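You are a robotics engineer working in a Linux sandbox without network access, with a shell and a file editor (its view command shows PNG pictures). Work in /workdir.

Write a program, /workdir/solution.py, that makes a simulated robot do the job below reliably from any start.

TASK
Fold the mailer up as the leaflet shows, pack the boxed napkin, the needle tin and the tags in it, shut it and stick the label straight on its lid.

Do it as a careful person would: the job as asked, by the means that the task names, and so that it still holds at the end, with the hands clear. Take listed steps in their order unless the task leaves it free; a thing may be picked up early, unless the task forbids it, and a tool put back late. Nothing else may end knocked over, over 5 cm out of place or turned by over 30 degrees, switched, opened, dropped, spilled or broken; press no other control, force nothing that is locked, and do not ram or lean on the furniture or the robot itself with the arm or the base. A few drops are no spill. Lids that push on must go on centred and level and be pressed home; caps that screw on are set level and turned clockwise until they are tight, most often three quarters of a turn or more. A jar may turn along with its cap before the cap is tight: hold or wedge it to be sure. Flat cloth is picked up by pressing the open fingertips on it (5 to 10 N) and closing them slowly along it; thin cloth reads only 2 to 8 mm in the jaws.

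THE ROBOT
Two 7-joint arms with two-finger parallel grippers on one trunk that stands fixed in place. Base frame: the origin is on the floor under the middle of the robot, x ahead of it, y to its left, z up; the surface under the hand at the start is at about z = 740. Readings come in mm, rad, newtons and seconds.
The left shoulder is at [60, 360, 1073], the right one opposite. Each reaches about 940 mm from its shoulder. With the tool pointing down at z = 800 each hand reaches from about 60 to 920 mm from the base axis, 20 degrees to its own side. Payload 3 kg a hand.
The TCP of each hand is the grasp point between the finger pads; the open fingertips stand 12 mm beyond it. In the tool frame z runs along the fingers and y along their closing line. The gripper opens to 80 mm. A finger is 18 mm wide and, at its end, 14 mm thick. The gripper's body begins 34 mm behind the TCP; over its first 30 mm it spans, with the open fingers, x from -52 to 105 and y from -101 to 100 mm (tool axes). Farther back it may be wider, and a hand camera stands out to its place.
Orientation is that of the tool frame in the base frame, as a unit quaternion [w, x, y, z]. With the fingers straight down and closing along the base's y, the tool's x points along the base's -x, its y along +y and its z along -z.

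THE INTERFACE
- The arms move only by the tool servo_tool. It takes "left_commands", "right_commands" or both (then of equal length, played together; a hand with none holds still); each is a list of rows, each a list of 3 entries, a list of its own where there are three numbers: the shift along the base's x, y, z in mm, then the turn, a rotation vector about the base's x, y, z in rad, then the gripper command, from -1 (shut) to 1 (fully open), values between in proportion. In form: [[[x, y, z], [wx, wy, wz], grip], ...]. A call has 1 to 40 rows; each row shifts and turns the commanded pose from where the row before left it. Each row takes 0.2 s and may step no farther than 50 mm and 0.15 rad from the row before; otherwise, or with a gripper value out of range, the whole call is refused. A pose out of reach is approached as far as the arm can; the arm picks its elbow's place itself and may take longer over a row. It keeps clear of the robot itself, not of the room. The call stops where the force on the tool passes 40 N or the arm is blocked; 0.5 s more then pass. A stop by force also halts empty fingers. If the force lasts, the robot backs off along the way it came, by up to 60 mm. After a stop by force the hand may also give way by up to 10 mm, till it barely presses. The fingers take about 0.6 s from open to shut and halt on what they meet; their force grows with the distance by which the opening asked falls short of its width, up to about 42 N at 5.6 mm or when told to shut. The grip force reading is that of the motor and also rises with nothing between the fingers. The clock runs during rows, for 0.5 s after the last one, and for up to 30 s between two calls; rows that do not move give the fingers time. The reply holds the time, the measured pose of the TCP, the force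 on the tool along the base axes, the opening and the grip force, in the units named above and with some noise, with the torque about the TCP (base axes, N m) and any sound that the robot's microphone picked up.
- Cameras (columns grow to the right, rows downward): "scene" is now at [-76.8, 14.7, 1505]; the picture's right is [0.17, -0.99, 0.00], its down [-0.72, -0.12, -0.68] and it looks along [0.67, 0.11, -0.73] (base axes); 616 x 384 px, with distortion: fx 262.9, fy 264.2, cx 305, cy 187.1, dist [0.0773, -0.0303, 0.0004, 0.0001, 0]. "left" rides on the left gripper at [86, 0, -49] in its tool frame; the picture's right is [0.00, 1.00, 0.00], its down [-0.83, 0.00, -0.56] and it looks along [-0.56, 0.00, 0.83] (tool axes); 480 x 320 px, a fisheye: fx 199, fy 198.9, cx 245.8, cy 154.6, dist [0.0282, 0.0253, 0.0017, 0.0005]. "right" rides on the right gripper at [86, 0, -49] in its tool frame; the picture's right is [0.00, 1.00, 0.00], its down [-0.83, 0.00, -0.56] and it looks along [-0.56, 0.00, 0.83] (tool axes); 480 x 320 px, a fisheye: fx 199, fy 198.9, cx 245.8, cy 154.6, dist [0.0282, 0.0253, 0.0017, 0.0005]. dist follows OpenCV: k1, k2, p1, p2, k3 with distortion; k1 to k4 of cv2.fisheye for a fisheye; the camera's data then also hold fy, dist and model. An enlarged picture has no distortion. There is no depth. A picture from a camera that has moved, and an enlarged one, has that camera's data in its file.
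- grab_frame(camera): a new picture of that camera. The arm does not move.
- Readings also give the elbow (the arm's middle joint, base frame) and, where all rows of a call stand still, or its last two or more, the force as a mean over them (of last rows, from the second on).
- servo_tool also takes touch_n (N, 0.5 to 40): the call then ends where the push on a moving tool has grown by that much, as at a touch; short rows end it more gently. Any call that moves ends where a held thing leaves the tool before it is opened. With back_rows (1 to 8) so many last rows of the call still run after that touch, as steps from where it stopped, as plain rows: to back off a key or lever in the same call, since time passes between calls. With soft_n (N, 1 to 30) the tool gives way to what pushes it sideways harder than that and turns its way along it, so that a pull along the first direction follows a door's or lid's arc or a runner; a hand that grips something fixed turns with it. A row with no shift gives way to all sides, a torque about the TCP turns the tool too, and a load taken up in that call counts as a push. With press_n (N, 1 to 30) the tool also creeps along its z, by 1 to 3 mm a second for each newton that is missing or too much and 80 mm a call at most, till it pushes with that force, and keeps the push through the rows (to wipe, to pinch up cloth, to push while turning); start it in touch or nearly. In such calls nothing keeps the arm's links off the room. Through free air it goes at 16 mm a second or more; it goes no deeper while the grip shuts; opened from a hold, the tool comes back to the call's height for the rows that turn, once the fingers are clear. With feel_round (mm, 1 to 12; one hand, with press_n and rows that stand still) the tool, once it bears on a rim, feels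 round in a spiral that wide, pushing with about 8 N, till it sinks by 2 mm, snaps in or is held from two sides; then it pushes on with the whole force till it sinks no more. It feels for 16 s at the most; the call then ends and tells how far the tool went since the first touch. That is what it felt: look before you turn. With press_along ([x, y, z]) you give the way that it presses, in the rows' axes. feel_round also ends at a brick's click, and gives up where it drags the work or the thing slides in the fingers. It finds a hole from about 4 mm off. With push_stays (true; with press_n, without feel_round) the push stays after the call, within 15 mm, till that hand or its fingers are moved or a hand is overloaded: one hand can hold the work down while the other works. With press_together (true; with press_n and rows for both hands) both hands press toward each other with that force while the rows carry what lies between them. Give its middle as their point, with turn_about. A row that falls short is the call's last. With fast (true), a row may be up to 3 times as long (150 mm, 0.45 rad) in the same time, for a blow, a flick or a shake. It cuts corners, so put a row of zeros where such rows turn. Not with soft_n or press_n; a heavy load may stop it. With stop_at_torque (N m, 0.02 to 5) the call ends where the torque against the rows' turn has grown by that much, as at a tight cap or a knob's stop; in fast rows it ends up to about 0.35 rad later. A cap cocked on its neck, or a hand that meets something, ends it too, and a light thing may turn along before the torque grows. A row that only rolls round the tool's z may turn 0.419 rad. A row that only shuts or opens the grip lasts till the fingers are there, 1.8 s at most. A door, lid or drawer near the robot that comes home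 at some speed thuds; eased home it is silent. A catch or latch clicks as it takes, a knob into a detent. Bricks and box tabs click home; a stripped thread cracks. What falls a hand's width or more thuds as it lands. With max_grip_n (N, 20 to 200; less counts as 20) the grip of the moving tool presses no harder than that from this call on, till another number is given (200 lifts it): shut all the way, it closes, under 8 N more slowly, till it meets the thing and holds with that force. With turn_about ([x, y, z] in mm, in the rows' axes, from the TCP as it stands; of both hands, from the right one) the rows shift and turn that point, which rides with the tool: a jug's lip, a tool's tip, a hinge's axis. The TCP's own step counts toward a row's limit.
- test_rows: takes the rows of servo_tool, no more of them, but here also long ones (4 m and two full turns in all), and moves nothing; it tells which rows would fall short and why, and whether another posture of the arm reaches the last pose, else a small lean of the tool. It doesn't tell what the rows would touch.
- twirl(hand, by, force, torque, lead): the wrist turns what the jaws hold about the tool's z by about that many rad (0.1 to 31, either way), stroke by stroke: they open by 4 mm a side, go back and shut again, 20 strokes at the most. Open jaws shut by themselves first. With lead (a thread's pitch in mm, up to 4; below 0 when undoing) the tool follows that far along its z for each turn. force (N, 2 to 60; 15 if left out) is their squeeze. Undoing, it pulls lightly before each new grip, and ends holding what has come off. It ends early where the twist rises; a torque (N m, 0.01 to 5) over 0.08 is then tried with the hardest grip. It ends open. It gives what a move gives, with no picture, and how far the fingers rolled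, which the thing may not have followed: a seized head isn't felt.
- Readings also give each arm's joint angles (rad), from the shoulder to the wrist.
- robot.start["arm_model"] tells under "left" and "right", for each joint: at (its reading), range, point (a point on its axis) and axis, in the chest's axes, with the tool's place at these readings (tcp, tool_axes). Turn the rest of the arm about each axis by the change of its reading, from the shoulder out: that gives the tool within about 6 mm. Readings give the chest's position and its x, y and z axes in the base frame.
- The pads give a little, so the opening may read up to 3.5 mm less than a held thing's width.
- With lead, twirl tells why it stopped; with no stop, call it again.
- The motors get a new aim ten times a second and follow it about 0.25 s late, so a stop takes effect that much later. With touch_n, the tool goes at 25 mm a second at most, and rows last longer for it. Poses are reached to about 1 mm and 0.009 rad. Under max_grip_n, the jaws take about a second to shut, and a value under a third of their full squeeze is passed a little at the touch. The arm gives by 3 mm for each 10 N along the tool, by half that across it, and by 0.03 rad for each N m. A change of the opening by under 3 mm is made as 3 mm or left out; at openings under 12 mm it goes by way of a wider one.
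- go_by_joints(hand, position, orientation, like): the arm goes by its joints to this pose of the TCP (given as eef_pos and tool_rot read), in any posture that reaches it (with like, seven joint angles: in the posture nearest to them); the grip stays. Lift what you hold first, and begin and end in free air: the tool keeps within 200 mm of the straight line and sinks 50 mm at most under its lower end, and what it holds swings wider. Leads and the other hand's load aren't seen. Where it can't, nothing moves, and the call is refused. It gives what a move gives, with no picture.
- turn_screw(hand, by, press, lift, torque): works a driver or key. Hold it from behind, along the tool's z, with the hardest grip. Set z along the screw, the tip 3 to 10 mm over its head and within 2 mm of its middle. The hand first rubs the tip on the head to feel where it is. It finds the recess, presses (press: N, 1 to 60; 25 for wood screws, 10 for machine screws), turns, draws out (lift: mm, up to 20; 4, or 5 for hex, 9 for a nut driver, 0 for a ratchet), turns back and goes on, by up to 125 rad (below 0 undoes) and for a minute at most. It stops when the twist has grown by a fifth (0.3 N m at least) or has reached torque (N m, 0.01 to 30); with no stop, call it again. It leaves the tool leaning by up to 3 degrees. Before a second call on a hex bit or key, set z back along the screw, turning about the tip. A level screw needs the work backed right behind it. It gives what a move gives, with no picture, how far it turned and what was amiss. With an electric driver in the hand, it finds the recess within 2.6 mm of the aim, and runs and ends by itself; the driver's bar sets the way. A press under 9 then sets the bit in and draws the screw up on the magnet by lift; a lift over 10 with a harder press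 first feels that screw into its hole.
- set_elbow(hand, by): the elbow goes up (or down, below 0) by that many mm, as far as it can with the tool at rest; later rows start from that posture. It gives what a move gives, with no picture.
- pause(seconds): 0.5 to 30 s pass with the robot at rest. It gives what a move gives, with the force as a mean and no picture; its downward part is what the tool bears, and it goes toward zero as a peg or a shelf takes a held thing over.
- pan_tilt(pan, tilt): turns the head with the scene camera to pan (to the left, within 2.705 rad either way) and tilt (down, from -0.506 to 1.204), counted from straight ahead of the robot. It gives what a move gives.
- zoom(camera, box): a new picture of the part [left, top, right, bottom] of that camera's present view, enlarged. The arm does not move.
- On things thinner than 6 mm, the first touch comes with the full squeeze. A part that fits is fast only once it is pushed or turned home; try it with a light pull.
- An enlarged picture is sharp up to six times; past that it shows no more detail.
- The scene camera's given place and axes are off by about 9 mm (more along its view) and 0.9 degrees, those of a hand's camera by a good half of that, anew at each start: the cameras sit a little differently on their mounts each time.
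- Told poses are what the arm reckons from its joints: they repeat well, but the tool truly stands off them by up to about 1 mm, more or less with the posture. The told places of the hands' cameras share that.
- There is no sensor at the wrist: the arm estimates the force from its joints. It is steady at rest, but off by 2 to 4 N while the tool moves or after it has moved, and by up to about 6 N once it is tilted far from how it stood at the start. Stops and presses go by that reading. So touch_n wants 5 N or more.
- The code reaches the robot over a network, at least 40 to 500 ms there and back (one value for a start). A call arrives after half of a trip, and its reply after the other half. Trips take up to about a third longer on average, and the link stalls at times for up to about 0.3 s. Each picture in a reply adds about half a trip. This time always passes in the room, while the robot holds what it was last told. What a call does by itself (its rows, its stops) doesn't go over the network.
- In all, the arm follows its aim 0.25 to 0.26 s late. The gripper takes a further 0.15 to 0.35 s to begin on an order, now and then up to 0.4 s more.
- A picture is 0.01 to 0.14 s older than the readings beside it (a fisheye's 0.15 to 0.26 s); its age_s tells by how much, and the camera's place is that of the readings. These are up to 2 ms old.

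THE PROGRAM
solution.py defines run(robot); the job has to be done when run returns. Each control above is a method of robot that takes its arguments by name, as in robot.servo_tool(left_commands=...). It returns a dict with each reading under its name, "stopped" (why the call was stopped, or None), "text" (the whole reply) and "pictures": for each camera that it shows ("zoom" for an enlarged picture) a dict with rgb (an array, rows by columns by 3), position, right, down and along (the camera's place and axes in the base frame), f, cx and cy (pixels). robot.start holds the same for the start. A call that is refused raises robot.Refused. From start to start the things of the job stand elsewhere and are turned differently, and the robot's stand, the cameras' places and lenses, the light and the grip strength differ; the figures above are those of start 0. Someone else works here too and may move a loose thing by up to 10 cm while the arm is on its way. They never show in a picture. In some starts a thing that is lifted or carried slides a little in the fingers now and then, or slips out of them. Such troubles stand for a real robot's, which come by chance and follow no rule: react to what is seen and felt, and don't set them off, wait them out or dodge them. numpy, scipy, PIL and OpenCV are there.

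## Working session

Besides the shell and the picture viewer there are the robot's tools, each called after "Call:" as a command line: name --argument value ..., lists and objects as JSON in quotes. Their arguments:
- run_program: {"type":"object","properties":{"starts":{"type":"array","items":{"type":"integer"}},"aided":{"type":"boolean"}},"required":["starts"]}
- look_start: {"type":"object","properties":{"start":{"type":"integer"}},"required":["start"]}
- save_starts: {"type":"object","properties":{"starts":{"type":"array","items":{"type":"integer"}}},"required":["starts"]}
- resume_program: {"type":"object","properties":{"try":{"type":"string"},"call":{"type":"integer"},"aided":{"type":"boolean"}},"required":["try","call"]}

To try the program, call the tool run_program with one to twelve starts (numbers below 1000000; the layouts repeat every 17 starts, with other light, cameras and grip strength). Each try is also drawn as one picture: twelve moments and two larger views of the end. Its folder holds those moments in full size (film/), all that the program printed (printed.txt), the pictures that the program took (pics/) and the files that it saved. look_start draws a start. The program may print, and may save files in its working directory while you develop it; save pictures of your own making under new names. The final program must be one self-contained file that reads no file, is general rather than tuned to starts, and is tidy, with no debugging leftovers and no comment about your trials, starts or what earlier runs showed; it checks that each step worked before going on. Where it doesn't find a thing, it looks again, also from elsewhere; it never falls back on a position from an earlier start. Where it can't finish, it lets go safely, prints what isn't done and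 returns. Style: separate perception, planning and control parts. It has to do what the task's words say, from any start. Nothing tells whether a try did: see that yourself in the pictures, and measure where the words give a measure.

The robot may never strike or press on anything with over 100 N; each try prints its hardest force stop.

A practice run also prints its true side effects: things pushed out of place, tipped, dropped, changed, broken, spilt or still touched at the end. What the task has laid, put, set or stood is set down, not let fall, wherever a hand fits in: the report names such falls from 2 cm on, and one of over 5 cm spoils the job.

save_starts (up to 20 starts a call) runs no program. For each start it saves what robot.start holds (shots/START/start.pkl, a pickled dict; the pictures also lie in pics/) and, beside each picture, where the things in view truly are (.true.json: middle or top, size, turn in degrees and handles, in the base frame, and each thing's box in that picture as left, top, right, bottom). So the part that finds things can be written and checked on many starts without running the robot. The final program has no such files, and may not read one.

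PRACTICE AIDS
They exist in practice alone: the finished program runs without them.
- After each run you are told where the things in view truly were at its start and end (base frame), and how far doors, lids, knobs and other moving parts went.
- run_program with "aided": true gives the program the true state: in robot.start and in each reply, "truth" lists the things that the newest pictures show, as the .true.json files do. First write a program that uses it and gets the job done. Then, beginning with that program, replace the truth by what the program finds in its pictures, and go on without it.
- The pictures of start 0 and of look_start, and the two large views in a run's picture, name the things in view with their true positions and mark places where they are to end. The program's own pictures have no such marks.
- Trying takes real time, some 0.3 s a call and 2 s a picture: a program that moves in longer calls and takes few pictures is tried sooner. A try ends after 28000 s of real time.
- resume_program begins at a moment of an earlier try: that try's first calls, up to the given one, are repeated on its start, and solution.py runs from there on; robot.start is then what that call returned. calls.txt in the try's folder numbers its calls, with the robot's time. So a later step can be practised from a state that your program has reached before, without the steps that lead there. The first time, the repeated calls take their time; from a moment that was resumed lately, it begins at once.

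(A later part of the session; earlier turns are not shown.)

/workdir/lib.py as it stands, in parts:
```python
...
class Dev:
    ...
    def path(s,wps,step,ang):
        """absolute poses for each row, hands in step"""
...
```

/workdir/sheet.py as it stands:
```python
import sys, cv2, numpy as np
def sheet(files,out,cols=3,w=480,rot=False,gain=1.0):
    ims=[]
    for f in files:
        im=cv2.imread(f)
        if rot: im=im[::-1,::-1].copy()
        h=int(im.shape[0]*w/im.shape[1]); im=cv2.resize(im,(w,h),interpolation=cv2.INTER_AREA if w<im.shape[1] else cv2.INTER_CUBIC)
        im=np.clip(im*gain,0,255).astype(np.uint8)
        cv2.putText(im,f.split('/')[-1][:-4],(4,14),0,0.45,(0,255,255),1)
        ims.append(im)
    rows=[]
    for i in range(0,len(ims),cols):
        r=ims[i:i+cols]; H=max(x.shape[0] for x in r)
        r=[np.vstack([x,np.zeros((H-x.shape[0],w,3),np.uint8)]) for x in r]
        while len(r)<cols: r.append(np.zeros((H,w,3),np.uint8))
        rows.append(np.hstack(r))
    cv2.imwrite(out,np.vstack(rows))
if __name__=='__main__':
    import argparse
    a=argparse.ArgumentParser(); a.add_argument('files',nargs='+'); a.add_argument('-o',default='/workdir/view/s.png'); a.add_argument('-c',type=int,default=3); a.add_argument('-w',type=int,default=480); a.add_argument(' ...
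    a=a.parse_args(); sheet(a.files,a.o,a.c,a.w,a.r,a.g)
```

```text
truly, at the end (base frame, mm): label middle [470.0, 197.0, 806.0], turned -90.0 degrees; label feeder middle [525.0, -379.0, 783.0], turned -175.0 degrees; order board middle [516.0, -284.0, 743.0], turned -175.0 degrees; mailer left wall top middle [467.0, 301.0, 807.0], turned to 77.6 degrees (shut 90.0, open 0.0); mailer left outer wall middle [467.0, 304.0, 774.0], turned to 89.7 degrees (shut 90.0, open 0.0); mailer left inner wall middle [467.0, 297.0, 776.0], turned to 101.6 degrees (shut 90.0, open 0.0); mailer lid middle [468.0, 216.0, 804.0], turned to 91.5 degrees (shut 90.0, open 0.0); teal stitched napkin middle [686.0, 702.0, 741.0], its own corners [[818.0, 580.0, 741.0], [809.0, 824.0, 742.0], [563.0, 818.0, 741.0], [571.0, 574.0, 743.0]], 100% lying open; mailer front wall middle [416.0, 215.0, 774.0], turned to 89.2 degrees (shut 90.0, open 0.0); mailer tuck flap middle [419.0, 215.0, 773.0], turned to 88.1 degrees (shut 90.0, open 0.0); mailer back wall middle [518.0, 216.0, 774.0], turned to 91.2 degrees (shut 90.0, open 0.0)
truly, parts that move: mailer back wall turns from 90 (shut) to 0 (open) degrees: -0 at the start, -0.1 to 153.7 on the way, 91.2 at the end; mailer right back ear turns from 90 (shut) to 0 (open) degrees: 0 at the start, -26.7 to 160 on the way, 89.9 at the end; mailer lid turns from 90 (shut) to 0 (open) degrees: -0 at the start, -140 to 91.5 on the way, 91.5 at the end; mailer right lid wing turns from 90 (shut) to 0 (open) degrees: 0 at the start, 0 to 172 on the way, 96.7 at the end; mailer right outer wall turns from 90 (shut) to 0 (open) degrees: -0 at the start, -1.6 to 90.5 on the way, 89.7 at the end; mailer left back ear turns from 90 (shut) to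 0 (open) degrees: 0 at the start, -49.8 to 152.9 on the way, 89.5 at the end; mailer tuck flap turns from 90 (shut) to 0 (open) degrees: -0 at the start, -0 to 115 on the way, 88.1 at the end; mailer left lid wing turns from 90 (shut) to 0 (open) degrees: 0 at the start, 0 to 170.5 on the way, 94.9 at the end
The job is done.

start 96: the program ran to its end; ended at 1371 s after 809 calls; force stops 0; side effects: none; picture: runs/121_start96/film.png
truly, at the start (base frame, mm): mailer middle [543.0, 85.0, 741.0], turned -59.0 degrees; boxed napkin middle [559.0, -288.0, 754.0], turned -88.0 degrees; mailer inside top [546.0, 87.0, 743.0], turned -59.0 degrees; needle tin middle [479.0, -240.0, 754.0], turned -95.0 degrees; tags middle [479.0, -336.0, 754.0], turned -86.0 degrees; label middle [654.0, -288.0, 821.0], turned -90.0 degrees; mailer front wall middle [471.0, 42.0, 741.0], turned to 0.0 degrees (shut 90.0, open 0.0); mailer right front ear middle [528.0, -50.0, 741.0], turned to -0.0 degrees (shut 90.0, open 0.0); mailer left front ear middle [417.0, 135.0, 741.0], turned to -0.0 degrees (shut 90.0, open 0.0); mailer right outer wall middle [605.0, -19.0, 741.0], turned to -0.0 degrees (shut 90.0, open 0.0); mailer left outer wall middle [481.0, 189.0, 741.0], turned to -0.0 degrees (shut 90.0, open 0.0); mailer back wall middle [615.0, 129.0, 741.0], turned to -0.0 degrees (shut 90.0, open 0.0); mailer right wall top middle [624.0, -49.0, 741.0], turned to -0.0 degrees (shut 90.0, open 0.0); mailer left wall top middle [462.0, 220.0, 741.0], turned to -0.0 degrees (shut 90.0, open 0.0); mailer right back ear middle [669.0, 35.0, 741.0], turned to 0.0 degrees (shut 90.0, open 0.0); mailer left back ear middle [558.0, 220.0, 741.0], turned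 to 0.0 degrees (shut 90.0, open 0.0)
truly, at the end (base frame, mm): label middle [530.0, 185.0, 806.0], turned -88.0 degrees; order board middle [604.0, -288.0, 743.0], turned -90.0 degrees; label feeder middle [700.0, -288.0, 783.0], turned -90.0 degrees; mailer left wall top middle [531.0, 289.0, 807.0], turned to 89.1 degrees (shut 90.0, open 0.0); mailer left outer wall middle [531.0, 292.0, 774.0], turned to 89.6 degrees (shut 90.0, open 0.0); mailer left inner wall middle [531.0, 285.0, 775.0], turned to 90.3 degrees (shut 90.0, open 0.0); mailer lid middle [532.0, 203.0, 804.0], turned to 91.5 degrees (shut 90.0, open 0.0); mailer front wall middle [480.0, 203.0, 774.0], turned to 89.2 degrees (shut 90.0, open 0.0); mailer tuck flap middle [483.0, 203.0, 773.0], turned to 88.1 degrees (shut 90.0, open 0.0)
truly, parts that move: mailer front wall turns from 90 (shut) to 0 (open) degrees: 0 at the start, 0 to 151.3 on the way, 89.2 at the end; mailer right front ear turns from 90 (shut) to 0 (open) degrees: -0 at the start, -41.8 to 157 on the way, 89.5 at the end; mailer left front ear turns from 90 (shut) to 0 (open) degrees: -0 at the start, -41.8 to 161.1 on the way, 89.4 at the end; mailer right outer wall turns from 90 (shut) to 0 (open) degrees: -0 at the start, -0 to 90.5 on the way, 89.7 at the end; mailer left outer wall turns from 90 (shut) to 0 (open) degrees: -0 at the start, -3.8 to 90.5 on the way, 89.6 at the end; mailer back wall turns from 90 (shut) to 0 (open) degrees: -0 at the start, -0.1 to 152 on the way, 91.1 at the end; mailer right wall top turns from 90 (shut) to 0 (open) degrees: -0 at the start, -2.3 to 80.7 on the way, 78.1 at the end; mailer left wall top turns from 90 (shut) to 0 (open) degrees: -0 at the start, -0.3 to 93.4 on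 the way, 89.1 at the end
Trying to pack the needle tin: the fingers do not hold the needle tin.
Trying to pack the needle tin: the fingers do not hold the needle tin.
The job is done.

start 97: the program ran to its end; ended at 1333 s after 783 calls; force stops 1, the hardest at 40 N; side effects: none; picture: runs/121_start97/film.png
truly, at the start (base frame, mm): mailer middle [501.0, 173.0, 741.0], turned -141.0 degrees; boxed napkin middle [624.0, -205.0, 754.0], turned 180.0 degrees; mailer inside top [504.0, 170.0, 743.0], turned -141.0 degrees; needle tin middle [675.0, -127.0, 754.0], turned 173.0 degrees; tags middle [579.0, -123.0, 754.0], turned -178.0 degrees; label middle [621.0, -300.0, 821.0], turned 178.0 degrees; label feeder middle [619.0, -346.0, 783.0], turned 178.0 degrees; mailer left outer wall middle [595.0, 250.0, 741.0], turned to -0.0 degrees (shut 90.0, open 0.0); mailer left front ear middle [532.0, 305.0, 741.0], turned to -0.0 degrees (shut 90.0, open 0.0); mailer left wall top middle [623.0, 273.0, 741.0], turned to -0.0 degrees (shut 90.0, open 0.0); mailer front wall middle [448.0, 238.0, 741.0], turned to 0.0 degrees (shut 90.0, open 0.0); mailer left back ear middle [637.0, 178.0, 741.0], turned to 0.0 degrees (shut 90.0, open 0.0); mailer left inner wall middle [650.0, 295.0, 741.0], turned to -0.0 degrees (shut 90.0, open 0.0); mailer back wall middle [555.0, 108.0, 741.0], turned to -0.0 degrees (shut 90.0, open 0.0); mailer right front ear middle [366.0, 169.0, 741.0], turned to -0.0 degrees (shut 90.0, open 0.0); mailer left lid wing middle [685.0, 109.0, 741.0], turned to 0.0 degrees (shut 90.0, open 0.0)
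truly, at the end (base frame, mm): mailer middle [529.0, 211.0, 741.0], turned -89.0 degrees; label middle [533.0, 190.0, 806.0], turned -90.0 degrees; label feeder middle [619.0, -346.0, 783.0], turned 178.0 degrees; order board middle [622.0, -250.0, 743.0], turned 178.0 degrees; mailer left wall top middle [528.0, 296.0, 806.0], turned to 90.8 degrees (shut 90.0, open 0.0); mailer left outer wall middle [528.0, 300.0, 774.0], turned to 89.6 degrees (shut 90.0, open 0.0); mailer left inner wall middle [528.0, 293.0, 775.0], turned to 88.6 degrees (shut 90.0, open 0.0); mailer lid middle [529.0, 211.0, 804.0], turned to 91.5 degrees (shut 90.0, open 0.0); mailer front wall middle [477.0, 210.0, 774.0], turned to 89.2 degrees (shut 90.0, open 0.0); mailer tuck flap middle [480.0, 210.0, 773.0], turned to 88.1 degrees (shut 90.0, open 0.0)
truly, parts that move: mailer left outer wall turns from 90 (shut) to 0 (open) degrees: -0 at the start, -3.2 to 90.4 on the way, 89.6 at the end; mailer left front ear turns from 90 (shut) to 0 (open) degrees: -0 at the start, -61.5 to 164 on the way, 89.5 at the end; mailer left wall top turns from 90 (shut) to 0 (open) degrees: -0 at the start, -0.3 to 94.1 on the way, 90.8 at the end; mailer front wall turns from 90 (shut) to 0 (open) degrees: 0 at the start, 0 to 156.8 on the way, 89.2 at the end; mailer left back ear turns from 90 (shut) to 0 (open) degrees: 0 at the start, -26.3 to 151 on the way, 89.5 at the end; mailer left inner wall turns from 90 (shut) to 0 (open) degrees: -0 at the start, -27.7 to 154.4 on the way, 88.6 at the end; mailer back wall turns from 90 (shut) to 0 (open) degrees: -0 at the start, -0.1 to 147.2 on the way, 91.1 at the end; mailer right front ear turns from 90 (shut) to 0 (open) degrees: -0 at the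 start, -61.5 to 159.3 on the way, 89.5 at the end
The job is done.

start 98: the program ran to its end; ended at 1430 s after 795 calls; force stops 0; side effects: none; picture: runs/121_start98/film.png
truly, at the start (base frame, mm): mailer middle [556.0, 215.0, 741.0], turned -70.0 degrees; boxed napkin middle [547.0, -271.0, 754.0], turned -108.0 degrees; mailer inside top [559.0, 216.0, 743.0], turned -70.0 degrees; needle tin middle [488.0, -198.0, 754.0], turned -115.0 degrees; tags middle [455.0, -288.0, 754.0], turned -106.0 degrees; label middle [636.0, -304.0, 821.0], turned -110.0 degrees; mailer front wall middle [477.0, 186.0, 741.0], turned to 0.0 degrees (shut 90.0, open 0.0); mailer right front ear middle [514.0, 86.0, 741.0], turned to -0.0 degrees (shut 90.0, open 0.0); mailer right outer wall middle [596.0, 101.0, 741.0], turned to -0.0 degrees (shut 90.0, open 0.0); order board middle [589.0, -286.0, 743.0], turned -110.0 degrees; mailer right wall top middle [608.0, 67.0, 741.0], turned to -0.0 degrees (shut 90.0, open 0.0); label feeder middle [679.0, -319.0, 783.0], turned -110.0 degrees; mailer back wall middle [635.0, 243.0, 741.0], turned to -0.0 degrees (shut 90.0, open 0.0); mailer right back ear middle [669.0, 141.0, 741.0], turned to 0.0 degrees (shut 90.0, open 0.0); mailer left front ear middle [442.0, 288.0, 741.0], turned to -0.0 degrees (shut 90.0, open 0.0); mailer right inner wall middle [620.0, 34.0, 741.0], turned to -0.0 degrees (shut 90.0, open 0.0)
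truly, at the end (base frame, mm): label middle [531.0, 191.0, 806.0], turned -90.0 degrees; order board middle [589.0, -286.0, 743.0], turned -110.0 degrees; label feeder middle [679.0, -319.0, 783.0], turned -110.0 degrees; mailer left wall top middle [529.0, 297.0, 807.0], turned to 90.1 degrees (shut 90.0, open 0.0); mailer left outer wall middle [529.0, 301.0, 774.0], turned to 89.6 degrees (shut 90.0, open 0.0); mailer left inner wall middle [529.0, 293.0, 775.0], turned to 89.3 degrees (shut 90.0, open 0.0); mailer lid middle [530.0, 212.0, 804.0], turned to 91.5 degrees (shut 90.0, open 0.0); mailer front wall middle [477.0, 212.0, 774.0], turned to 89.2 degrees (shut 90.0, open 0.0); mailer tuck flap middle [480.0, 212.0, 773.0], turned to 88.1 degrees (shut 90.0, open 0.0)
truly, parts that move: mailer front wall turns from 90 (shut) to 0 (open) degrees: 0 at the start, 0 to 151.5 on the way, 89.2 at the end; mailer right front ear turns from 90 (shut) to 0 (open) degrees: -0 at the start, -42.9 to 158.7 on the way, 89.5 at the end; mailer right outer wall turns from 90 (shut) to 0 (open) degrees: -0 at the start, -0.4 to 90.5 on the way, 89.6 at the end; mailer right wall top turns from 90 (shut) to 0 (open) degrees: -0 at the start, -0.8 to 92.5 on the way, 89 at the end; mailer back wall turns from 90 (shut) to 0 (open) degrees: -0 at the start, -0.1 to 148.6 on the way, 91.1 at the end; mailer right back ear turns from 90 (shut) to 0 (open) degrees: 0 at the start, -14.1 to 150.4 on the way, 89.5 at the end; mailer left front ear turns from 90 (shut) to 0 (open) degrees: -0 at the start, -42.9 to 161.2 on the way, 89.5 at the end; mailer right inner wall turns from 90 (shut) to 0 (open) degrees: -0 at the start, -26 to 154.6 on the way, 90.3 at the end
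The job is done.

start 99: the program ran to its end; ended at 1658 s after 955 calls; force stops 2, the hardest at 40 N; side effects: none; picture: runs/121_start99/film.png
truly, at the start (base frame, mm): mailer middle [555.0, 323.0, 741.0], turned -88.0 degrees; boxed napkin middle [770.0, -152.0, 754.0], turned 21.0 degrees; mailer inside top [559.0, 323.0, 743.0], turned -88.0 degrees; needle tin middle [750.0, -244.0, 754.0], turned 14.0 degrees; tags middle [841.0, -212.0, 754.0], turned 23.0 degrees; label middle [739.0, -62.0, 821.0], turned 19.0 degrees; mailer back wall middle [639.0, 326.0, 741.0], turned to -0.0 degrees (shut 90.0, open 0.0); mailer front wall middle [471.0, 320.0, 741.0], turned to -0.0 degrees (shut 90.0, open 0.0); mailer left outer wall middle [550.0, 444.0, 741.0], turned to -0.0 degrees (shut 90.0, open 0.0); mailer left back ear middle [633.0, 434.0, 741.0], turned to 0.0 degrees (shut 90.0, open 0.0); mailer left front ear middle [468.0, 427.0, 741.0], turned to -0.0 degrees (shut 90.0, open 0.0); mailer right outer wall middle [560.0, 202.0, 741.0], turned to -0.0 degrees (shut 90.0, open 0.0); mailer right back ear middle [642.0, 219.0, 741.0], turned to 0.0 degrees (shut 90.0, open 0.0); mailer left wall top middle [549.0, 480.0, 741.0], turned to -0.0 degrees (shut 90.0, open 0.0); mailer right front ear middle [477.0, 212.0, 741.0], turned to -0.0 degrees (shut 90.0, open 0.0); mailer lid middle [721.0, 329.0, 741.0], turned to 0.0 degrees (shut 90.0, open 0.0)
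truly, at the end (base frame, mm): mailer middle [526.0, 237.0, 741.0], turned -60.0 degrees; mailer inside top [529.0, 239.0, 743.0], turned -60.0 degrees; label middle [533.0, 218.0, 806.0], turned -62.0 degrees; mailer left wall top middle [483.0, 311.0, 807.0], turned to 87.9 degrees (shut 90.0, open 0.0); mailer left outer wall middle [481.0, 314.0, 774.0], turned to 89.6 degrees (shut 90.0, open 0.0); mailer left inner wall middle [485.0, 308.0, 775.0], turned to 91.4 degrees (shut 90.0, open 0.0); mailer left lid wing middle [490.0, 302.0, 781.0], turned to 98.8 degrees (shut 90.0, open 0.0); mailer left front ear middle [458.0, 296.0, 773.0], turned to 89.5 degrees (shut 90.0, open 0.0); mailer lid middle [526.0, 237.0, 804.0], turned to 91.5 degrees (shut 90.0, open 0.0); mailer back wall middle [570.0, 263.0, 774.0], turned to 91.2 degrees (shut 90.0, open 0.0); mailer tuck flap middle [483.0, 213.0, 773.0], turned to 88.1 degrees (shut 90.0, open 0.0); mailer front wall middle [481.0, 211.0, 774.0], turned to 89.2 degrees (shut 90.0, open 0.0)
truly, parts that move: mailer back wall turns from 90 (shut) to 0 (open) degrees: -0 at the start, -0.2 to 153.2 on the way, 91.2 at the end; mailer front wall turns from 90 (shut) to 0 (open) degrees: -0 at the start, -0.1 to 150.9 on the way, 89.2 at the end; mailer left outer wall turns from 90 (shut) to 0 (open) degrees: -0 at the start, -3.9 to 90.5 on the way, 89.6 at the end; mailer left back ear turns from 90 (shut) to 0 (open) degrees: 0 at the start, -47.9 to 151.8 on the way, 89.5 at the end; mailer left front ear turns from 90 (shut) to 0 (open) degrees: -0 at the start, -39.5 to 157.9 on the way, 89.5 at the end; mailer right outer wall turns from 90 (shut) to 0 (open) degrees: -0 at the start, -0.7 to 90.5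 on the way, 89.6 at the end; mailer right back ear turns from 90 (shut) to 0 (open) degrees: 0 at the start, -25.4 to 150.9 on the way, 89.5 at the end; mailer left wall top turns from 90 (shut) to 0 (open) degrees: -0 at the start, -0.3 to 92.1 on the way, 87.9 at the end
Trying to raise the front and back walls: the mailer has slid from under the hands.
Trying to raise the front and back walls: the mailer has slid from under the hands.
The job is done.

start 100: the program ran to its end; ended at 1420 s after 807 calls; force stops 1, the hardest at 40 N; side effects: none; picture: runs/121_start100/film.png
truly, at the start (base frame, mm): mailer middle [498.0, 267.0, 741.0], turned -35.0 degrees; boxed napkin middle [609.0, -213.0, 754.0], turned -9.0 degrees; mailer inside top [501.0, 270.0, 743.0], turned -35.0 degrees; needle tin middle [547.0, -283.0, 754.0], turned -16.0 degrees; tags middle [641.0, -301.0, 754.0], turned -7.0 degrees; label middle [626.0, -119.0, 821.0], turned -11.0 degrees; mailer right front ear middle [540.0, 138.0, 741.0], turned to -0.0 degrees (shut 90.0, open 0.0); mailer front wall middle [451.0, 198.0, 741.0], turned to 0.0 degrees (shut 90.0, open 0.0); mailer right outer wall middle [598.0, 198.0, 741.0], turned to -0.0 degrees (shut 90.0, open 0.0); mailer right wall top middle [627.0, 178.0, 741.0], turned to -0.0 degrees (shut 90.0, open 0.0); mailer right inner wall middle [656.0, 158.0, 741.0], turned to -0.0 degrees (shut 90.0, open 0.0); mailer right back ear middle [634.0, 274.0, 741.0], turned to 0.0 degrees (shut 90.0, open 0.0); mailer back wall middle [546.0, 336.0, 741.0], turned to -0.0 degrees (shut 90.0, open 0.0); mailer left front ear middle [363.0, 260.0, 741.0], turned to -0.0 degrees (shut 90.0, open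 0.0); mailer left outer wall middle [399.0, 336.0, 741.0], turned to -0.0 degrees (shut 90.0, open 0.0); label feeder middle [635.0, -75.0, 783.0], turned -11.0 degrees
truly, at the end (base frame, mm): mailer middle [500.0, 200.0, 741.0], turned -90.0 degrees; label middle [499.0, 180.0, 806.0], turned -90.0 degrees; mailer left wall top middle [500.0, 285.0, 807.0], turned to 84.5 degrees (shut 90.0, open 0.0); order board middle [617.0, -169.0, 743.0], turned -11.0 degrees; mailer left outer wall middle [500.0, 288.0, 774.0], turned to 89.6 degrees (shut 90.0, open 0.0); mailer left inner wall middle [500.0, 281.0, 776.0], turned to 94.8 degrees (shut 90.0, open 0.0); label feeder middle [635.0, -75.0, 783.0], turned -11.0 degrees; mailer lid middle [500.0, 200.0, 804.0], turned to 91.5 degrees (shut 90.0, open 0.0); mailer front wall middle [448.0, 200.0, 774.0], turned to 89.2 degrees (shut 90.0, open 0.0); mailer tuck flap middle [451.0, 200.0, 773.0], turned to 88.1 degrees (shut 90.0, open 0.0)
truly, parts that move: mailer right front ear turns from 90 (shut) to 0 (open) degrees: -0 at the start, -54 to 165.3 on the way, 89.9 at the end; mailer front wall turns from 90 (shut) to 0 (open) degrees: 0 at the start, 0 to 154.6 on the way, 89.2 at the end; mailer right outer wall turns from 90 (shut) to 0 (open) degrees: -0 at the start, -0.6 to 90.5 on the way, 89.6 at the end; mailer right wall top turns from 90 (shut) to 0 (open) degrees: -0 at the start, -0.2 to 87 on the way, 84.7 at the end; mailer right inner wall turns from 90 (shut) to 0 (open) degrees: -0 at the start, -28.2 to 154.5 on the way, 94.7 at the end; mailer right back ear turns from 90 (shut) to 0 (open) degrees: 0 at the start, -34.1 to 165.5 on the way, 90 at the end; mailer back wall turns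 from 90 (shut) to 0 (open) degrees: -0 at the start, -0.3 to 157.2 on the way, 91.2 at the end; mailer left front ear turns from 90 (shut) to 0 (open) degrees: -0 at the start, -54 to 153.3 on the way, 89.5 at the end
The job is done.

start 101: the program ran to its end; ended at 1399 s after 772 calls; force stops 1, the hardest at 40 N; side effects: none; picture: runs/121_start101/film.png
truly, at the start (base frame, mm): mailer middle [473.0, 327.0, 741.0], turned -77.0 degrees; boxed napkin middle [489.0, -129.0, 754.0], turned -113.0 degrees; mailer inside top [477.0, 328.0, 743.0], turned -77.0 degrees; needle tin middle [437.0, -51.0, 754.0], turned -120.0 degrees; tags middle [396.0, -138.0, 754.0], turned -111.0 degrees; label middle [575.0, -170.0, 821.0], turned -115.0 degrees; label feeder middle [616.0, -189.0, 783.0], turned -115.0 degrees; order board middle [529.0, -148.0, 743.0], turned -115.0 degrees; mailer right outer wall middle [500.0, 209.0, 741.0], turned to -0.0 degrees (shut 90.0, open 0.0); mailer right front ear middle [417.0, 204.0, 741.0], turned to -0.0 degrees (shut 90.0, open 0.0); mailer right wall top middle [508.0, 174.0, 741.0], turned to -0.0 degrees (shut 90.0, open 0.0); mailer front wall middle [392.0, 308.0, 741.0], turned to 0.0 degrees (shut 90.0, open 0.0); mailer right inner wall middle [516.0, 140.0, 741.0], turned to -0.0 degrees (shut 90.0, open 0.0); mailer right back ear middle [578.0, 241.0, 741.0], turned to 0.0 degrees (shut 90.0, open 0.0); mailer back wall middle [555.0, 346.0, 741.0], turned to -0.0 degrees (shut 90.0, open 0.0); mailer right lid wing middle [658.0, 266.0, 741.0], turned to 0.0 degrees (shut 90.0, open 0.0)
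truly, at the end (base frame, mm): label middle [467.0, 199.0, 806.0], turned -90.0 degrees; label feeder middle [616.0, -189.0, 783.0], turned -115.0 degrees; mailer left wall top middle [464.0, 304.0, 807.0], turned to 80.4 degrees (shut 90.0, open 0.0); order board middle [529.0, -148.0, 743.0], turned -115.0 degrees; mailer left outer wall middle [464.0, 307.0, 774.0], turned to 89.6 degrees (shut 90.0, open 0.0); mailer left inner wall middle [465.0, 300.0, 776.0], turned to 98.9 degrees (shut 90.0, open 0.0); mailer lid middle [465.0, 219.0, 804.0], turned to 91.5 degrees (shut 90.0, open 0.0); mailer front wall middle [413.0, 218.0, 774.0], turned to 89.2 degrees (shut 90.0, open 0.0); mailer tuck flap middle [416.0, 218.0, 773.0], turned to 88.1 degrees (shut 90.0, open 0.0); mailer back wall middle [516.0, 219.0, 774.0], turned to 91.2 degrees (shut 90.0, open 0.0)
truly, parts that move: mailer right outer wall turns from 90 (shut) to 0 (open) degrees: -0 at the start, -1.3 to 90.5 on the way, 89.6 at the end; mailer right front ear turns from 90 (shut) to 0 (open) degrees: -0 at the start, -57.8 to 169.8 on the way, 89.9 at the end; mailer right wall top turns from 90 (shut) to 0 (open) degrees: -0 at the start, -0.4 to 91.1 on the way, 87.8 at the end; mailer front wall turns from 90 (shut) to 0 (open) degrees: 0 at the start, 0 to 155.8 on the way, 89.2 at the end; mailer right inner wall turns from 90 (shut) to 0 (open) degrees: -0 at the start, -29 to 154.4 on the way, 91.5 at the end; mailer right back ear turns from 90 (shut) to 0 (open) degrees: 0 at the start, -18.3 to 155 on the way, 89.5 at the end; mailer back wall turns from 90 (shut) to 0 (open) degrees: -0 at the start, -0.1 to 150.1 on the way, 91.2 at the end; mailer right lid wing turns from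 90 (shut) to 0 (open) degrees: 0 at the start, 0 to 172 on the way, 95.4 at the end
The job is done.

start 102: the program ran to its end; ended at 1520 s after 821 calls; force stops 0; side effects: none; picture: runs/121_start102/film.png
truly, at the start (base frame, mm): mailer middle [513.0, 305.0, 741.0], turned -132.0 degrees; boxed napkin middle [731.0, -139.0, 754.0], turned 103.0 degrees; mailer inside top [516.0, 302.0, 743.0], turned -132.0 degrees; needle tin middle [819.0, -171.0, 754.0], turned 96.0 degrees; tags middle [801.0, -77.0, 754.0], turned 105.0 degrees; label middle [637.0, -156.0, 821.0], turned 101.0 degrees; label feeder middle [593.0, -165.0, 783.0], turned 101.0 degrees; order board middle [687.0, -147.0, 743.0], turned 101.0 degrees; mailer back wall middle [576.0, 248.0, 741.0], turned to -0.0 degrees (shut 90.0, open 0.0); mailer left back ear middle [647.0, 329.0, 741.0], turned to 0.0 degrees (shut 90.0, open 0.0); mailer left outer wall middle [594.0, 395.0, 741.0], turned to -0.0 degrees (shut 90.0, open 0.0); mailer lid middle [637.0, 193.0, 741.0], turned to -0.0 degrees (shut 90.0, open 0.0); mailer left lid wing middle [704.0, 268.0, 741.0], turned to 0.0 degrees (shut 90.0, open 0.0); mailer left wall top middle [618.0, 421.0, 741.0], turned to -0.0 degrees (shut 90.0, open 0.0); mailer right back ear middle [503.0, 169.0, 741.0], turned to 0.0 degrees (shut 90.0, open 0.0); mailer front wall middle [451.0, 360.0, 741.0], turned to 0.0 degrees (shut 90.0, open 0.0)
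truly, at the end (base frame, mm): mailer middle [541.0, 203.0, 741.0], turned -60.0 degrees; label middle [549.0, 181.0, 806.0], turned -61.0 degrees; label feeder middle [592.0, -165.0, 783.0], turned 101.0 degrees; mailer left wall top middle [498.0, 276.0, 807.0], turned to 78.6 degrees (shut 90.0, open 0.0); mailer left outer wall middle [496.0, 279.0, 774.0], turned to 89.7 degrees (shut 90.0, open 0.0); mailer left inner wall middle [500.0, 273.0, 776.0], turned to 100.6 degrees (shut 90.0, open 0.0); mailer left lid wing middle [505.0, 268.0, 781.0], turned to 97.4 degrees (shut 90.0, open 0.0); mailer left front ear middle [473.0, 262.0, 773.0], turned to 89.5 degrees (shut 90.0, open 0.0); order board middle [687.0, -147.0, 743.0], turned 101.0 degrees; mailer lid middle [542.0, 203.0, 804.0], turned to 91.5 degrees (shut 90.0, open 0.0)
truly, parts that move: mailer back wall turns from 90 (shut) to 0 (open) degrees: -0 at the start, -0.1 to 147.7 on the way, 91.1 at the end; mailer left back ear turns from 90 (shut) to 0 (open) degrees: 0 at the start, -27.8 to 151.8 on the way, 89.5 at the end; mailer left outer wall turns from 90 (shut) to 0 (open) degrees: -0 at the start, -2.1 to 90.5 on the way, 89.7 at the end; mailer lid turns from 90 (shut) to 0 (open) degrees: -0 at the start, -140 to 91.5 on the way, 91.5 at the end; mailer left lid wing turns from 90 (shut) to 0 (open) degrees: 0 at the start, 0 to 171.3 on the way, 97.4 at the end; mailer left wall top turns from 90 (shut) to 0 (open) degrees: -0 at the start, -0.1 to 80.9 on the way, 78.6 at the end; mailer right back ear turns from 90 (shut) to 0 (open) degrees: 0 at the start, -13.2 to 153.3 on the way, 89.5 at the end; mailer front wall turns from 90 (shut) to 0 (open) degrees: 0 at the start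, 0 to 152.7 on the way, 89.2 at the end
The job is done.

start 103: the program ran to its end; ended at 1489 s after 829 calls; force stops 1, the hardest at 40 N; side effects: none; picture: runs/121_start103/film.png
truly, at the start (base frame, mm): mailer middle [528.0, 368.0, 741.0], turned -149.0 degrees; boxed napkin middle [515.0, -180.0, 754.0], turned -52.0 degrees; mailer inside top [530.0, 364.0, 743.0], turned -149.0 degrees; needle tin middle [422.0, -188.0, 754.0], turned -59.0 degrees; tags middle [478.0, -266.0, 754.0], turned -50.0 degrees; label middle [592.0, -124.0, 821.0], turned -54.0 degrees; mailer back wall middle [571.0, 295.0, 741.0], turned to -0.0 degrees (shut 90.0, open 0.0); mailer right back ear middle [479.0, 241.0, 741.0], turned to 0.0 degrees (shut 90.0, open 0.0); mailer lid middle [614.0, 225.0, 741.0], turned to -0.0 degrees (shut 90.0, open 0.0); mailer right lid wing middle [528.0, 173.0, 741.0], turned to 0.0 degrees (shut 90.0, open 0.0); mailer right outer wall middle [424.0, 305.0, 741.0], turned to -0.0 degrees (shut 90.0, open 0.0); mailer left back ear middle [663.0, 353.0, 741.0], turned to 0.0 degrees (shut 90.0, open 0.0); mailer right wall top middle [394.0, 286.0, 741.0], turned to -0.0 degrees (shut 90.0, open 0.0); mailer left lid wing middle [700.0, 278.0, 741.0], turned to 0.0 degrees (shut 90.0, open 0.0); mailer tuck flap middle [655.0, 158.0, 741.0], turned to -0.0 degrees (shut 90.0, open 0.0); mailer front wall middle [485.0, 439.0, 741.0], turned to 0.0 degrees (shut 90.0, open 0.0)
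truly, at the end (base frame, mm): label middle [495.0, 215.0, 806.0], turned -89.0 degrees; mailer left wall top middle [491.0, 319.0, 806.0], turned to 91.1 degrees (shut 90.0, open 0.0); order board middle [551.0, -154.0, 743.0], turned -54.0 degrees; mailer left outer wall middle [491.0, 323.0, 774.0], turned to 89.6 degrees (shut 90.0, open 0.0); mailer left inner wall middle [491.0, 316.0, 775.0], turned to 88.2 degrees (shut 90.0, open 0.0); label feeder middle [629.0, -98.0, 783.0], turned -54.0 degrees; mailer lid middle [493.0, 234.0, 804.0], turned to 91.5 degrees (shut 90.0, open 0.0); mailer front wall middle [441.0, 233.0, 774.0], turned to 89.2 degrees (shut 90.0, open 0.0); mailer tuck flap middle [444.0, 233.0, 773.0], turned to 88.1 degrees (shut 90.0, open 0.0); mailer back wall middle [543.0, 235.0, 774.0], turned to 91.1 degrees (shut 90.0, open 0.0)
truly, parts that move: mailer back wall turns from 90 (shut) to 0 (open) degrees: -0 at the start, -0.1 to 155.3 on the way, 91.1 at the end; mailer right back ear turns from 90 (shut) to 0 (open) degrees: 0 at the start, -30.2 to 165.5 on the way, 90 at the end; mailer lid turns from 90 (shut) to 0 (open) degrees: -0 at the start, -140 to 91.5 on the way, 91.5 at the end; mailer right lid wing turns from 90 (shut) to 0 (open) degrees: 0 at the start, 0 to 172 on the way, 96.7 at the end; mailer right outer wall turns from 90 (shut) to 0 (open) degrees: -0 at the start, -1.1 to 90.5 on the way, 89.6 at the end; mailer left back ear turns from 90 (shut) to 0 (open) degrees: 0 at the start, -55.3 to 153 on the way, 89.5 at the end; mailer right wall top turns from 90 (shut) to 0 (open) degrees: -0 at the start, -0.3 to 92.6 on the way, 89.8 at the end; mailer left lid wing turns from 90 (shut) to 0 (open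) degrees: 0 at the start, 0 to 169 on the way, 96.3 at the end
Trying to raise the front and back walls: the mailer has slid from under the hands.
The job is done.
```

```bash
cd /workdir; python3 - <<'E'
import glob,os,cv2,numpy as np
def pics(n): return sorted(glob.glob(f'runs/121_start{n}/pics/*.png'),key=lambda f:int(os.path.basename(f).split('_')[0]))
tiles=[]
for n in range(92,104):
    im=cv2.imread([p for p in pics(n) if p.endswith('left.png')][-1]); im=im[40:280,60:420].copy(); cv2.putText(im,str(n),(4,18),0,0.6,(0,255,255),2); tiles.append(im)
cv2.imwrite('view/a.png',np.vstack([np.hstack(tiles[i:i+4]) for i in (0,4,8)]))
for n in (92,96): print(n,[os.path.basename(p)[:-4] for p in pics(n)[-42:]])
E
```

```text
92 ['610_left', '611_right', '620_right', '624_right', '628_right', '632_right', '640_right', '644_right', '647_right', '654_right', '657_right', '660_right', '669_right', '674_right', '678_right', '681_right', '688_right', '691_right', '699_right', '703_right', '707_right', '710_right', '717_right', '721_right', '729_right', '734_left', '735_right', '738_left', '739_right', '761_zoom', '765_left', '767_left', '768_right', '773_right', '777_right', '794_left', '795_right', '798_left', '813_left', '816_left', '819_left', '831_left']
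96 ['653_right', '657_right', '662_right', '665_right', '676_right', '680_right', '683_right', '687_right', '690_right', '701_right', '706_right', '709_right', '713_right', '716_right', '723_right', '726_right', '734_right', '738_right', '742_right', '745_right', '753_right', '754_zoom', '757_right', '758_zoom', '766_right', '771_left', '772_right', '775_left', '776_right', '798_zoom', '802_left', '804_left', '805_right', '810_right', '814_right', '829_left', '830_right', '833_left', '848_left', '851_left', '854_left', '866_left']
```

View /workdir/view/a.png

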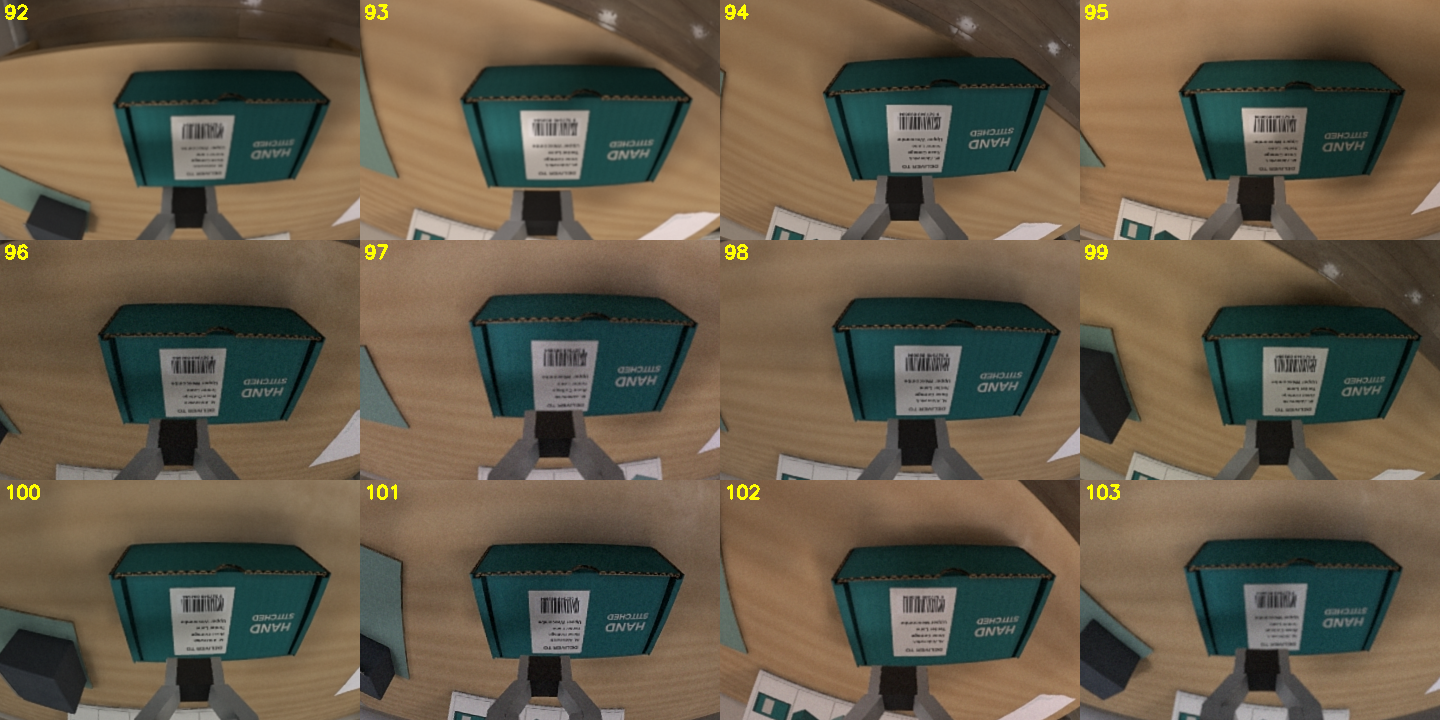

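```bash
cd /workdir; sed -n 1,228p src/p8_rest.py
```

```text
class Packing:
    """Stacks the items in the open box."""

    def __init__(self, bench):
        self.bench, self.motion = bench, bench.motion
        self.grip, self.pose, self.carried = None, None, set()

    def place_box(self):
        self.bench.find_label()
        self.bench.bring(box_task(self.bench.planner.label_grip()))

    def _descend(self, name, pose, settled):
        """Bring the right hand down to a pose at an item, unless that has moved since it was seen."""
        bench, motion = self.bench, self.motion
        bench.hover({"right": pose}, bench.things[name].frame)
        if settled or bench.still_there(name):
            motion.go({"right": pose.raised(28)}, step=25)
            if settled or bench.still_there(name, refine=False):
                motion.go({"right": [pose.raised(24), pose]}, step=8)
                return True
        return False

    def _shift(self, name, shift):
        bench, motion = self.bench, self.motion
        if shift.gripped:
            item = resting(bench.things[name]._replace(frame=shift.goal), bench.things["board"])
            sink = bench.things[name].bottom - item.bottom
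            motion.grip("right", 0)
            motion.go({"right": [pose.opened(0).raised(4 + max(-sink, 0)) for pose in (shift.start, shift.end)]},
                      step=12)
            motion.go({"right": shift.end.opened(0).raised(1 - sink)}, step=3)
            motion.grip("right", motion.width("right") + 14)
        else:
            motion.go({"right": shift.end}, step=6)
            motion.go({"right": shift.end.shifted(*6 * unit(shift.start.position - shift.end.position))})
        bench.things[name] = bench.things[name]._replace(frame=shift.goal)

    def _holding(self):
        return abs(self.motion.width("right") - self.grip.span) < 6

    def _check_hold(self, name):
        if not self._holding():
            raise Trouble(f"the fingers do not hold the {name}")

    def _take(self, name):
        """Grip an item, after moving it to a better spot if need be. Three like sightings outweigh the close looks."""
        bench, places = self.bench, []
        for _ in range(8):
            if not bench.search(name):
                raise Trouble(f"the {name} cannot be found")
            places.append(bench.things[name].frame)
            settled = len(places) > 2 and all(place.offset(places[-1], 30) < 8 for place in places[-3:])
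            picker = Picker(bench.planner, name, bench.mailer)
            grip, cost = picker.grip()
            shift = picker.shift() if cost > 0.8 else None
            if shift and shift.cost < cost:
                if self._descend(name, shift.start, settled):
                    self._shift(name, shift)
            elif self._descend(name, grip.around(), settled):
                self.motion.grip("right", 0)
                self.grip, self.pose = grip, grip.in_box(list(ITEMS).index(name), picker.turned(grip))
                self._check_hold(name)
                bench.pick()
                self.carried.add(name)
                return
        raise Trouble(f"the {name} cannot be got at")

    def _centred(self, name):
        """The pose that sets a long item down in the middle of the box, by how it shows in the fingers."""
        expected = showing_in_box(name, self.bench.mailer, self.motion.where("right")[2] - self.grip.DEPTH)
        block, score = find_block(self.bench.eyes.views("right"), name, expected, span=25, turns=15)
        if score < CLEAR or block.frame.offset(expected.frame, 60) < 6:
            return self.pose
        return block.frame.local(expected.frame.place(self.pose))

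    def _set_in(self, name):
        bench, motion, long = self.bench, self.motion, self.grip.item.length > 80
        motion.rise(["right"], TRAVEL_HEIGHT)
        self._check_hold(name)
        bench.approach({"right": self.pose}, 80 - lowest(self.pose))
        self._check_hold(name)
        pose = self._centred(name) if long else self.pose
        motion.go({"right": [pose.raised(54), pose.raised(10)]}, step=10)
        motion.go({"right": pose}, step=3)
        self._check_hold(name)
        motion.grip("right", self.grip.span + (4.5 if long else 8))
        bench.source = None
        if long:
            motion.grip("right", self.grip.span - 12)

    def _in_box(self, name):
        """Does the item show at its place on the stack?"""
        bench = self.bench
        bench.hover({"right": touching((0, 0, TRAVEL_HEIGHT), self.pose.axes)})
        expected = showing_in_box(name, bench.mailer, Mailer.CARD + list(ITEMS).index(name) * ITEM_HEIGHT)
        return find_block(bench.eyes.views("right"), name, expected, span=18, turns=25)[1] > FOUND

    def _stow(self, name):
        """An item that was let go or lost on the way is packed if it shows in the box, or nowhere outside it."""
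        bench = self.bench
        if bench.source and not self._holding():
            bench.source = None
        if bench.source or name not in self.carried or not self._in_box(name) and bench.search(name):
            if not bench.source:
                self._take(name)
            try:
                self._set_in(name)
            finally:
                below = Frame(*self.motion.measured("right").position[:2], 0.0)
                bench.things[name] = bench.things[name]._replace(frame=below)
            if not self._in_box(name):
                raise Trouble(f"there is no sign of the {name} in the box")
        del bench.things[name]

    def napkin(self):
        self._stow("boxed napkin")

    def needle_tin(self):
        self._stow("needle tin")

    def tags(self):
        self._stow("tags")


class Finishing:
    """Shuts the box and labels it."""

    def __init__(self, bench):
        self.bench, self.motion, self.grip = bench, bench.motion, None
        self.wing_push, self.wings_catch, self.hold = 4.0, True, WALL_HOLD

    def _tip_wings(self):
        """Both hands at once tip the wings a little inward, or one may land on its wall."""
        lid = self.bench.folds["lid"]
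        self.bench.approach({hand: beside_wing(hand, lid, 22) for hand in HANDS}, 0)
        self.motion.go({hand: [beside_wing(hand, lid, gap) for gap in (*[-self.wing_push] * 5, 12)] for hand in HANDS},
                       step=2.5)
        self.wings_catch = False

    def set_wings(self):
        self.bench.bring(wings_task())
        self._tip_wings()

    def _steadied(self, *ways, step):
        """Move the left hand along each way in turn, as long as the right one bears on the wall."""
        for way in ways:
            if self.motion.lag("right")[2] < 2.5:
                self.hold = self.hold.shifted(x=-2)
                raise Trouble("the right hand is not holding the box")
            self.motion.go({"left": way}, step=step)

    def lid(self):
        """Fold the lid over once, to tire its crease, and then steer the tuck flap in behind the front wall."""
        bench, motion = self.bench, self.motion
        if bench.folds["lid"] < -60:
            bench.bring(box_task(bench.planner.label_grip()))
        if self.wings_catch and bench.folds["lid"] < 60:
            self._tip_wings()
        bench.approach({"left": LID_LIFTING[0], "right": self.hold}, 10)
        bench.bear_down("right", self.hold, (-1, 0, 0))
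        self._steadied(LID_LIFTING, step=4)
        self._steadied(LID_FOLDING[:4], LID_FOLDING[4:9], LID_FOLDING[9:], step=9)
        held_up = motion.lag("left")[2] > 4.5
        motion.go({"left": LID_RETURN}, step=12)
        if held_up:
            self.wing_push, self.wings_catch = self.wing_push + 4, True
            raise Trouble("the lid does not go down")
        self._steadied(lid_tucking(bench.seen_folds["lid"]), [on_lid(112), on_lid(72)], step=3)
        motion.go({"left": on_lid(63)}, step=1)
        motion.pause(3)
        motion.go({"left": on_lid(83)}, step=2)
        motion.rise(["left"], 110, step=10)
        bench.folds.update({"lid": 90, "left wing": 90, "right wing": 90})
        bench.reassess(LID_STAGES)
        if bench.folds["lid"] < 90:
            raise Trouble("the lid has not stayed shut")
        bench.folds["tuck"] = 90
        bench.fixed.update(("lid", "tuck", "left wing", "right wing"))

    def _swing(self, poses):
        """Take the right hand to the first pose, in a posture from which it can reach them all."""
        posture, _ = self.bench.planner.posture("right", [self.motion.frame.place(pose) for pose in poses])
        if posture is None:
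            raise Trouble("the arm cannot hold the label that way")
        self.motion.swing("right", poses[0], posture)

    def _take_label(self):
        bench, motion = self.bench, self.motion
        bench.find_label()
        grip, label = bench.planner.label_grip(), bench.things["label"].frame
        bench.hover({"right": touching((0, 0, TRAVEL_HEIGHT), tool(-90 - label.yaw), 36)}, label)
        if not bench.still_there("label"):
            raise Trouble("the label has moved")
        motion.rise(["right"], 220)
        self._swing(grip.taking())
        motion.go({"right": grip.taking()[:2]}, step=20)
        motion.go({"right": grip.taking()[2]}, step=5)
        motion.go({"right": [grip.at_feeder(0, 6, width) for width in (30, 24, 18, 12, 6, 0, 0, 0, 0)]})
        bench.pick()
        self.grip = grip
        motion.go({"right": grip.at_feeder(4, 25)}, step=3)
        motion.go({"right": [grip.at_feeder(10, 50), grip.at_feeder(10, 70)]}, step=5)
        motion.go({"right": grip.taking()[3]}, step=15)

    def _line_up(self):
        """Hold the label over its place, and see with the left hand how it sits in the fingers."""
        bench, motion = self.bench, self.motion
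        motion.frame = bench.mailer
        motion.rise(["right"], 160)
        self._swing(self.grip.laying())
        motion.go({"right": self.grip.held(20)}, step=15)
        motion.swing("left", self.grip.watch())
        for _ in range(3):
            offset = bench.see(*HANDS)
            motion.go({"right": self.grip.held(20), "left": self.grip.watch()}, step=10)
            if offset < 8:
                break
        middle, axes = self.grip.held_plane(20)
        view = bench.eyes.views("left")[0].onto(bench.mailer.to_base(middle), bench.mailer.axes @ axes)
        label, score = find_block([view], "label", Block(BASE, LABEL_WIDTH, LABEL_LENGTH, 0, 0), span=15, turns=25)
        if score < FOUND:
            bench.source = None
            raise Trouble("the label is not in the fingers")
        if abs(label.frame.yaw) > 1.5 or np.hypot(*label.frame[:2]) > 4:
            self.grip = self.grip.slipped(label.frame)
```

```bash
cd /workdir; python3 - <<'E'
import glob,os,cv2,numpy as np
def pics(n): return sorted(glob.glob(f'runs/121_start{n}/pics/*.png'),key=lambda f:int(os.path.basename(f).split('_')[0]))
tiles=[]
for n in range(92,104):
    P=pics(n); z=max(i for i,p in enumerate(P) if p.endswith('zoom.png'))
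    i=z-1
    while not (P[i].endswith('right.png') and not P[i-1].endswith('left.png')): i-=1
    im=cv2.imread(P[i]); im=(255*(im/255.)**0.7).astype('uint8')[0:260,60:420].copy(); cv2.putText(im,f'{n} {os.path.basename(P[i])}',(4,18),0,0.5,(0,255,255),1); tiles.append(im)
cv2.imwrite('view/a.png',np.vstack([np.hstack(tiles[i:i+4]) for i in (0,4,8)]))
E
P=runs/121_start96/pics; python3 sheet.py $(for k in 676 680 683 687 690 701 706 709 713 716 723 726 734 738 742 745; do echo $P/${k}_right.png; done) -w 360 -c 4 -g 1.3
```

```text
(no output)
```

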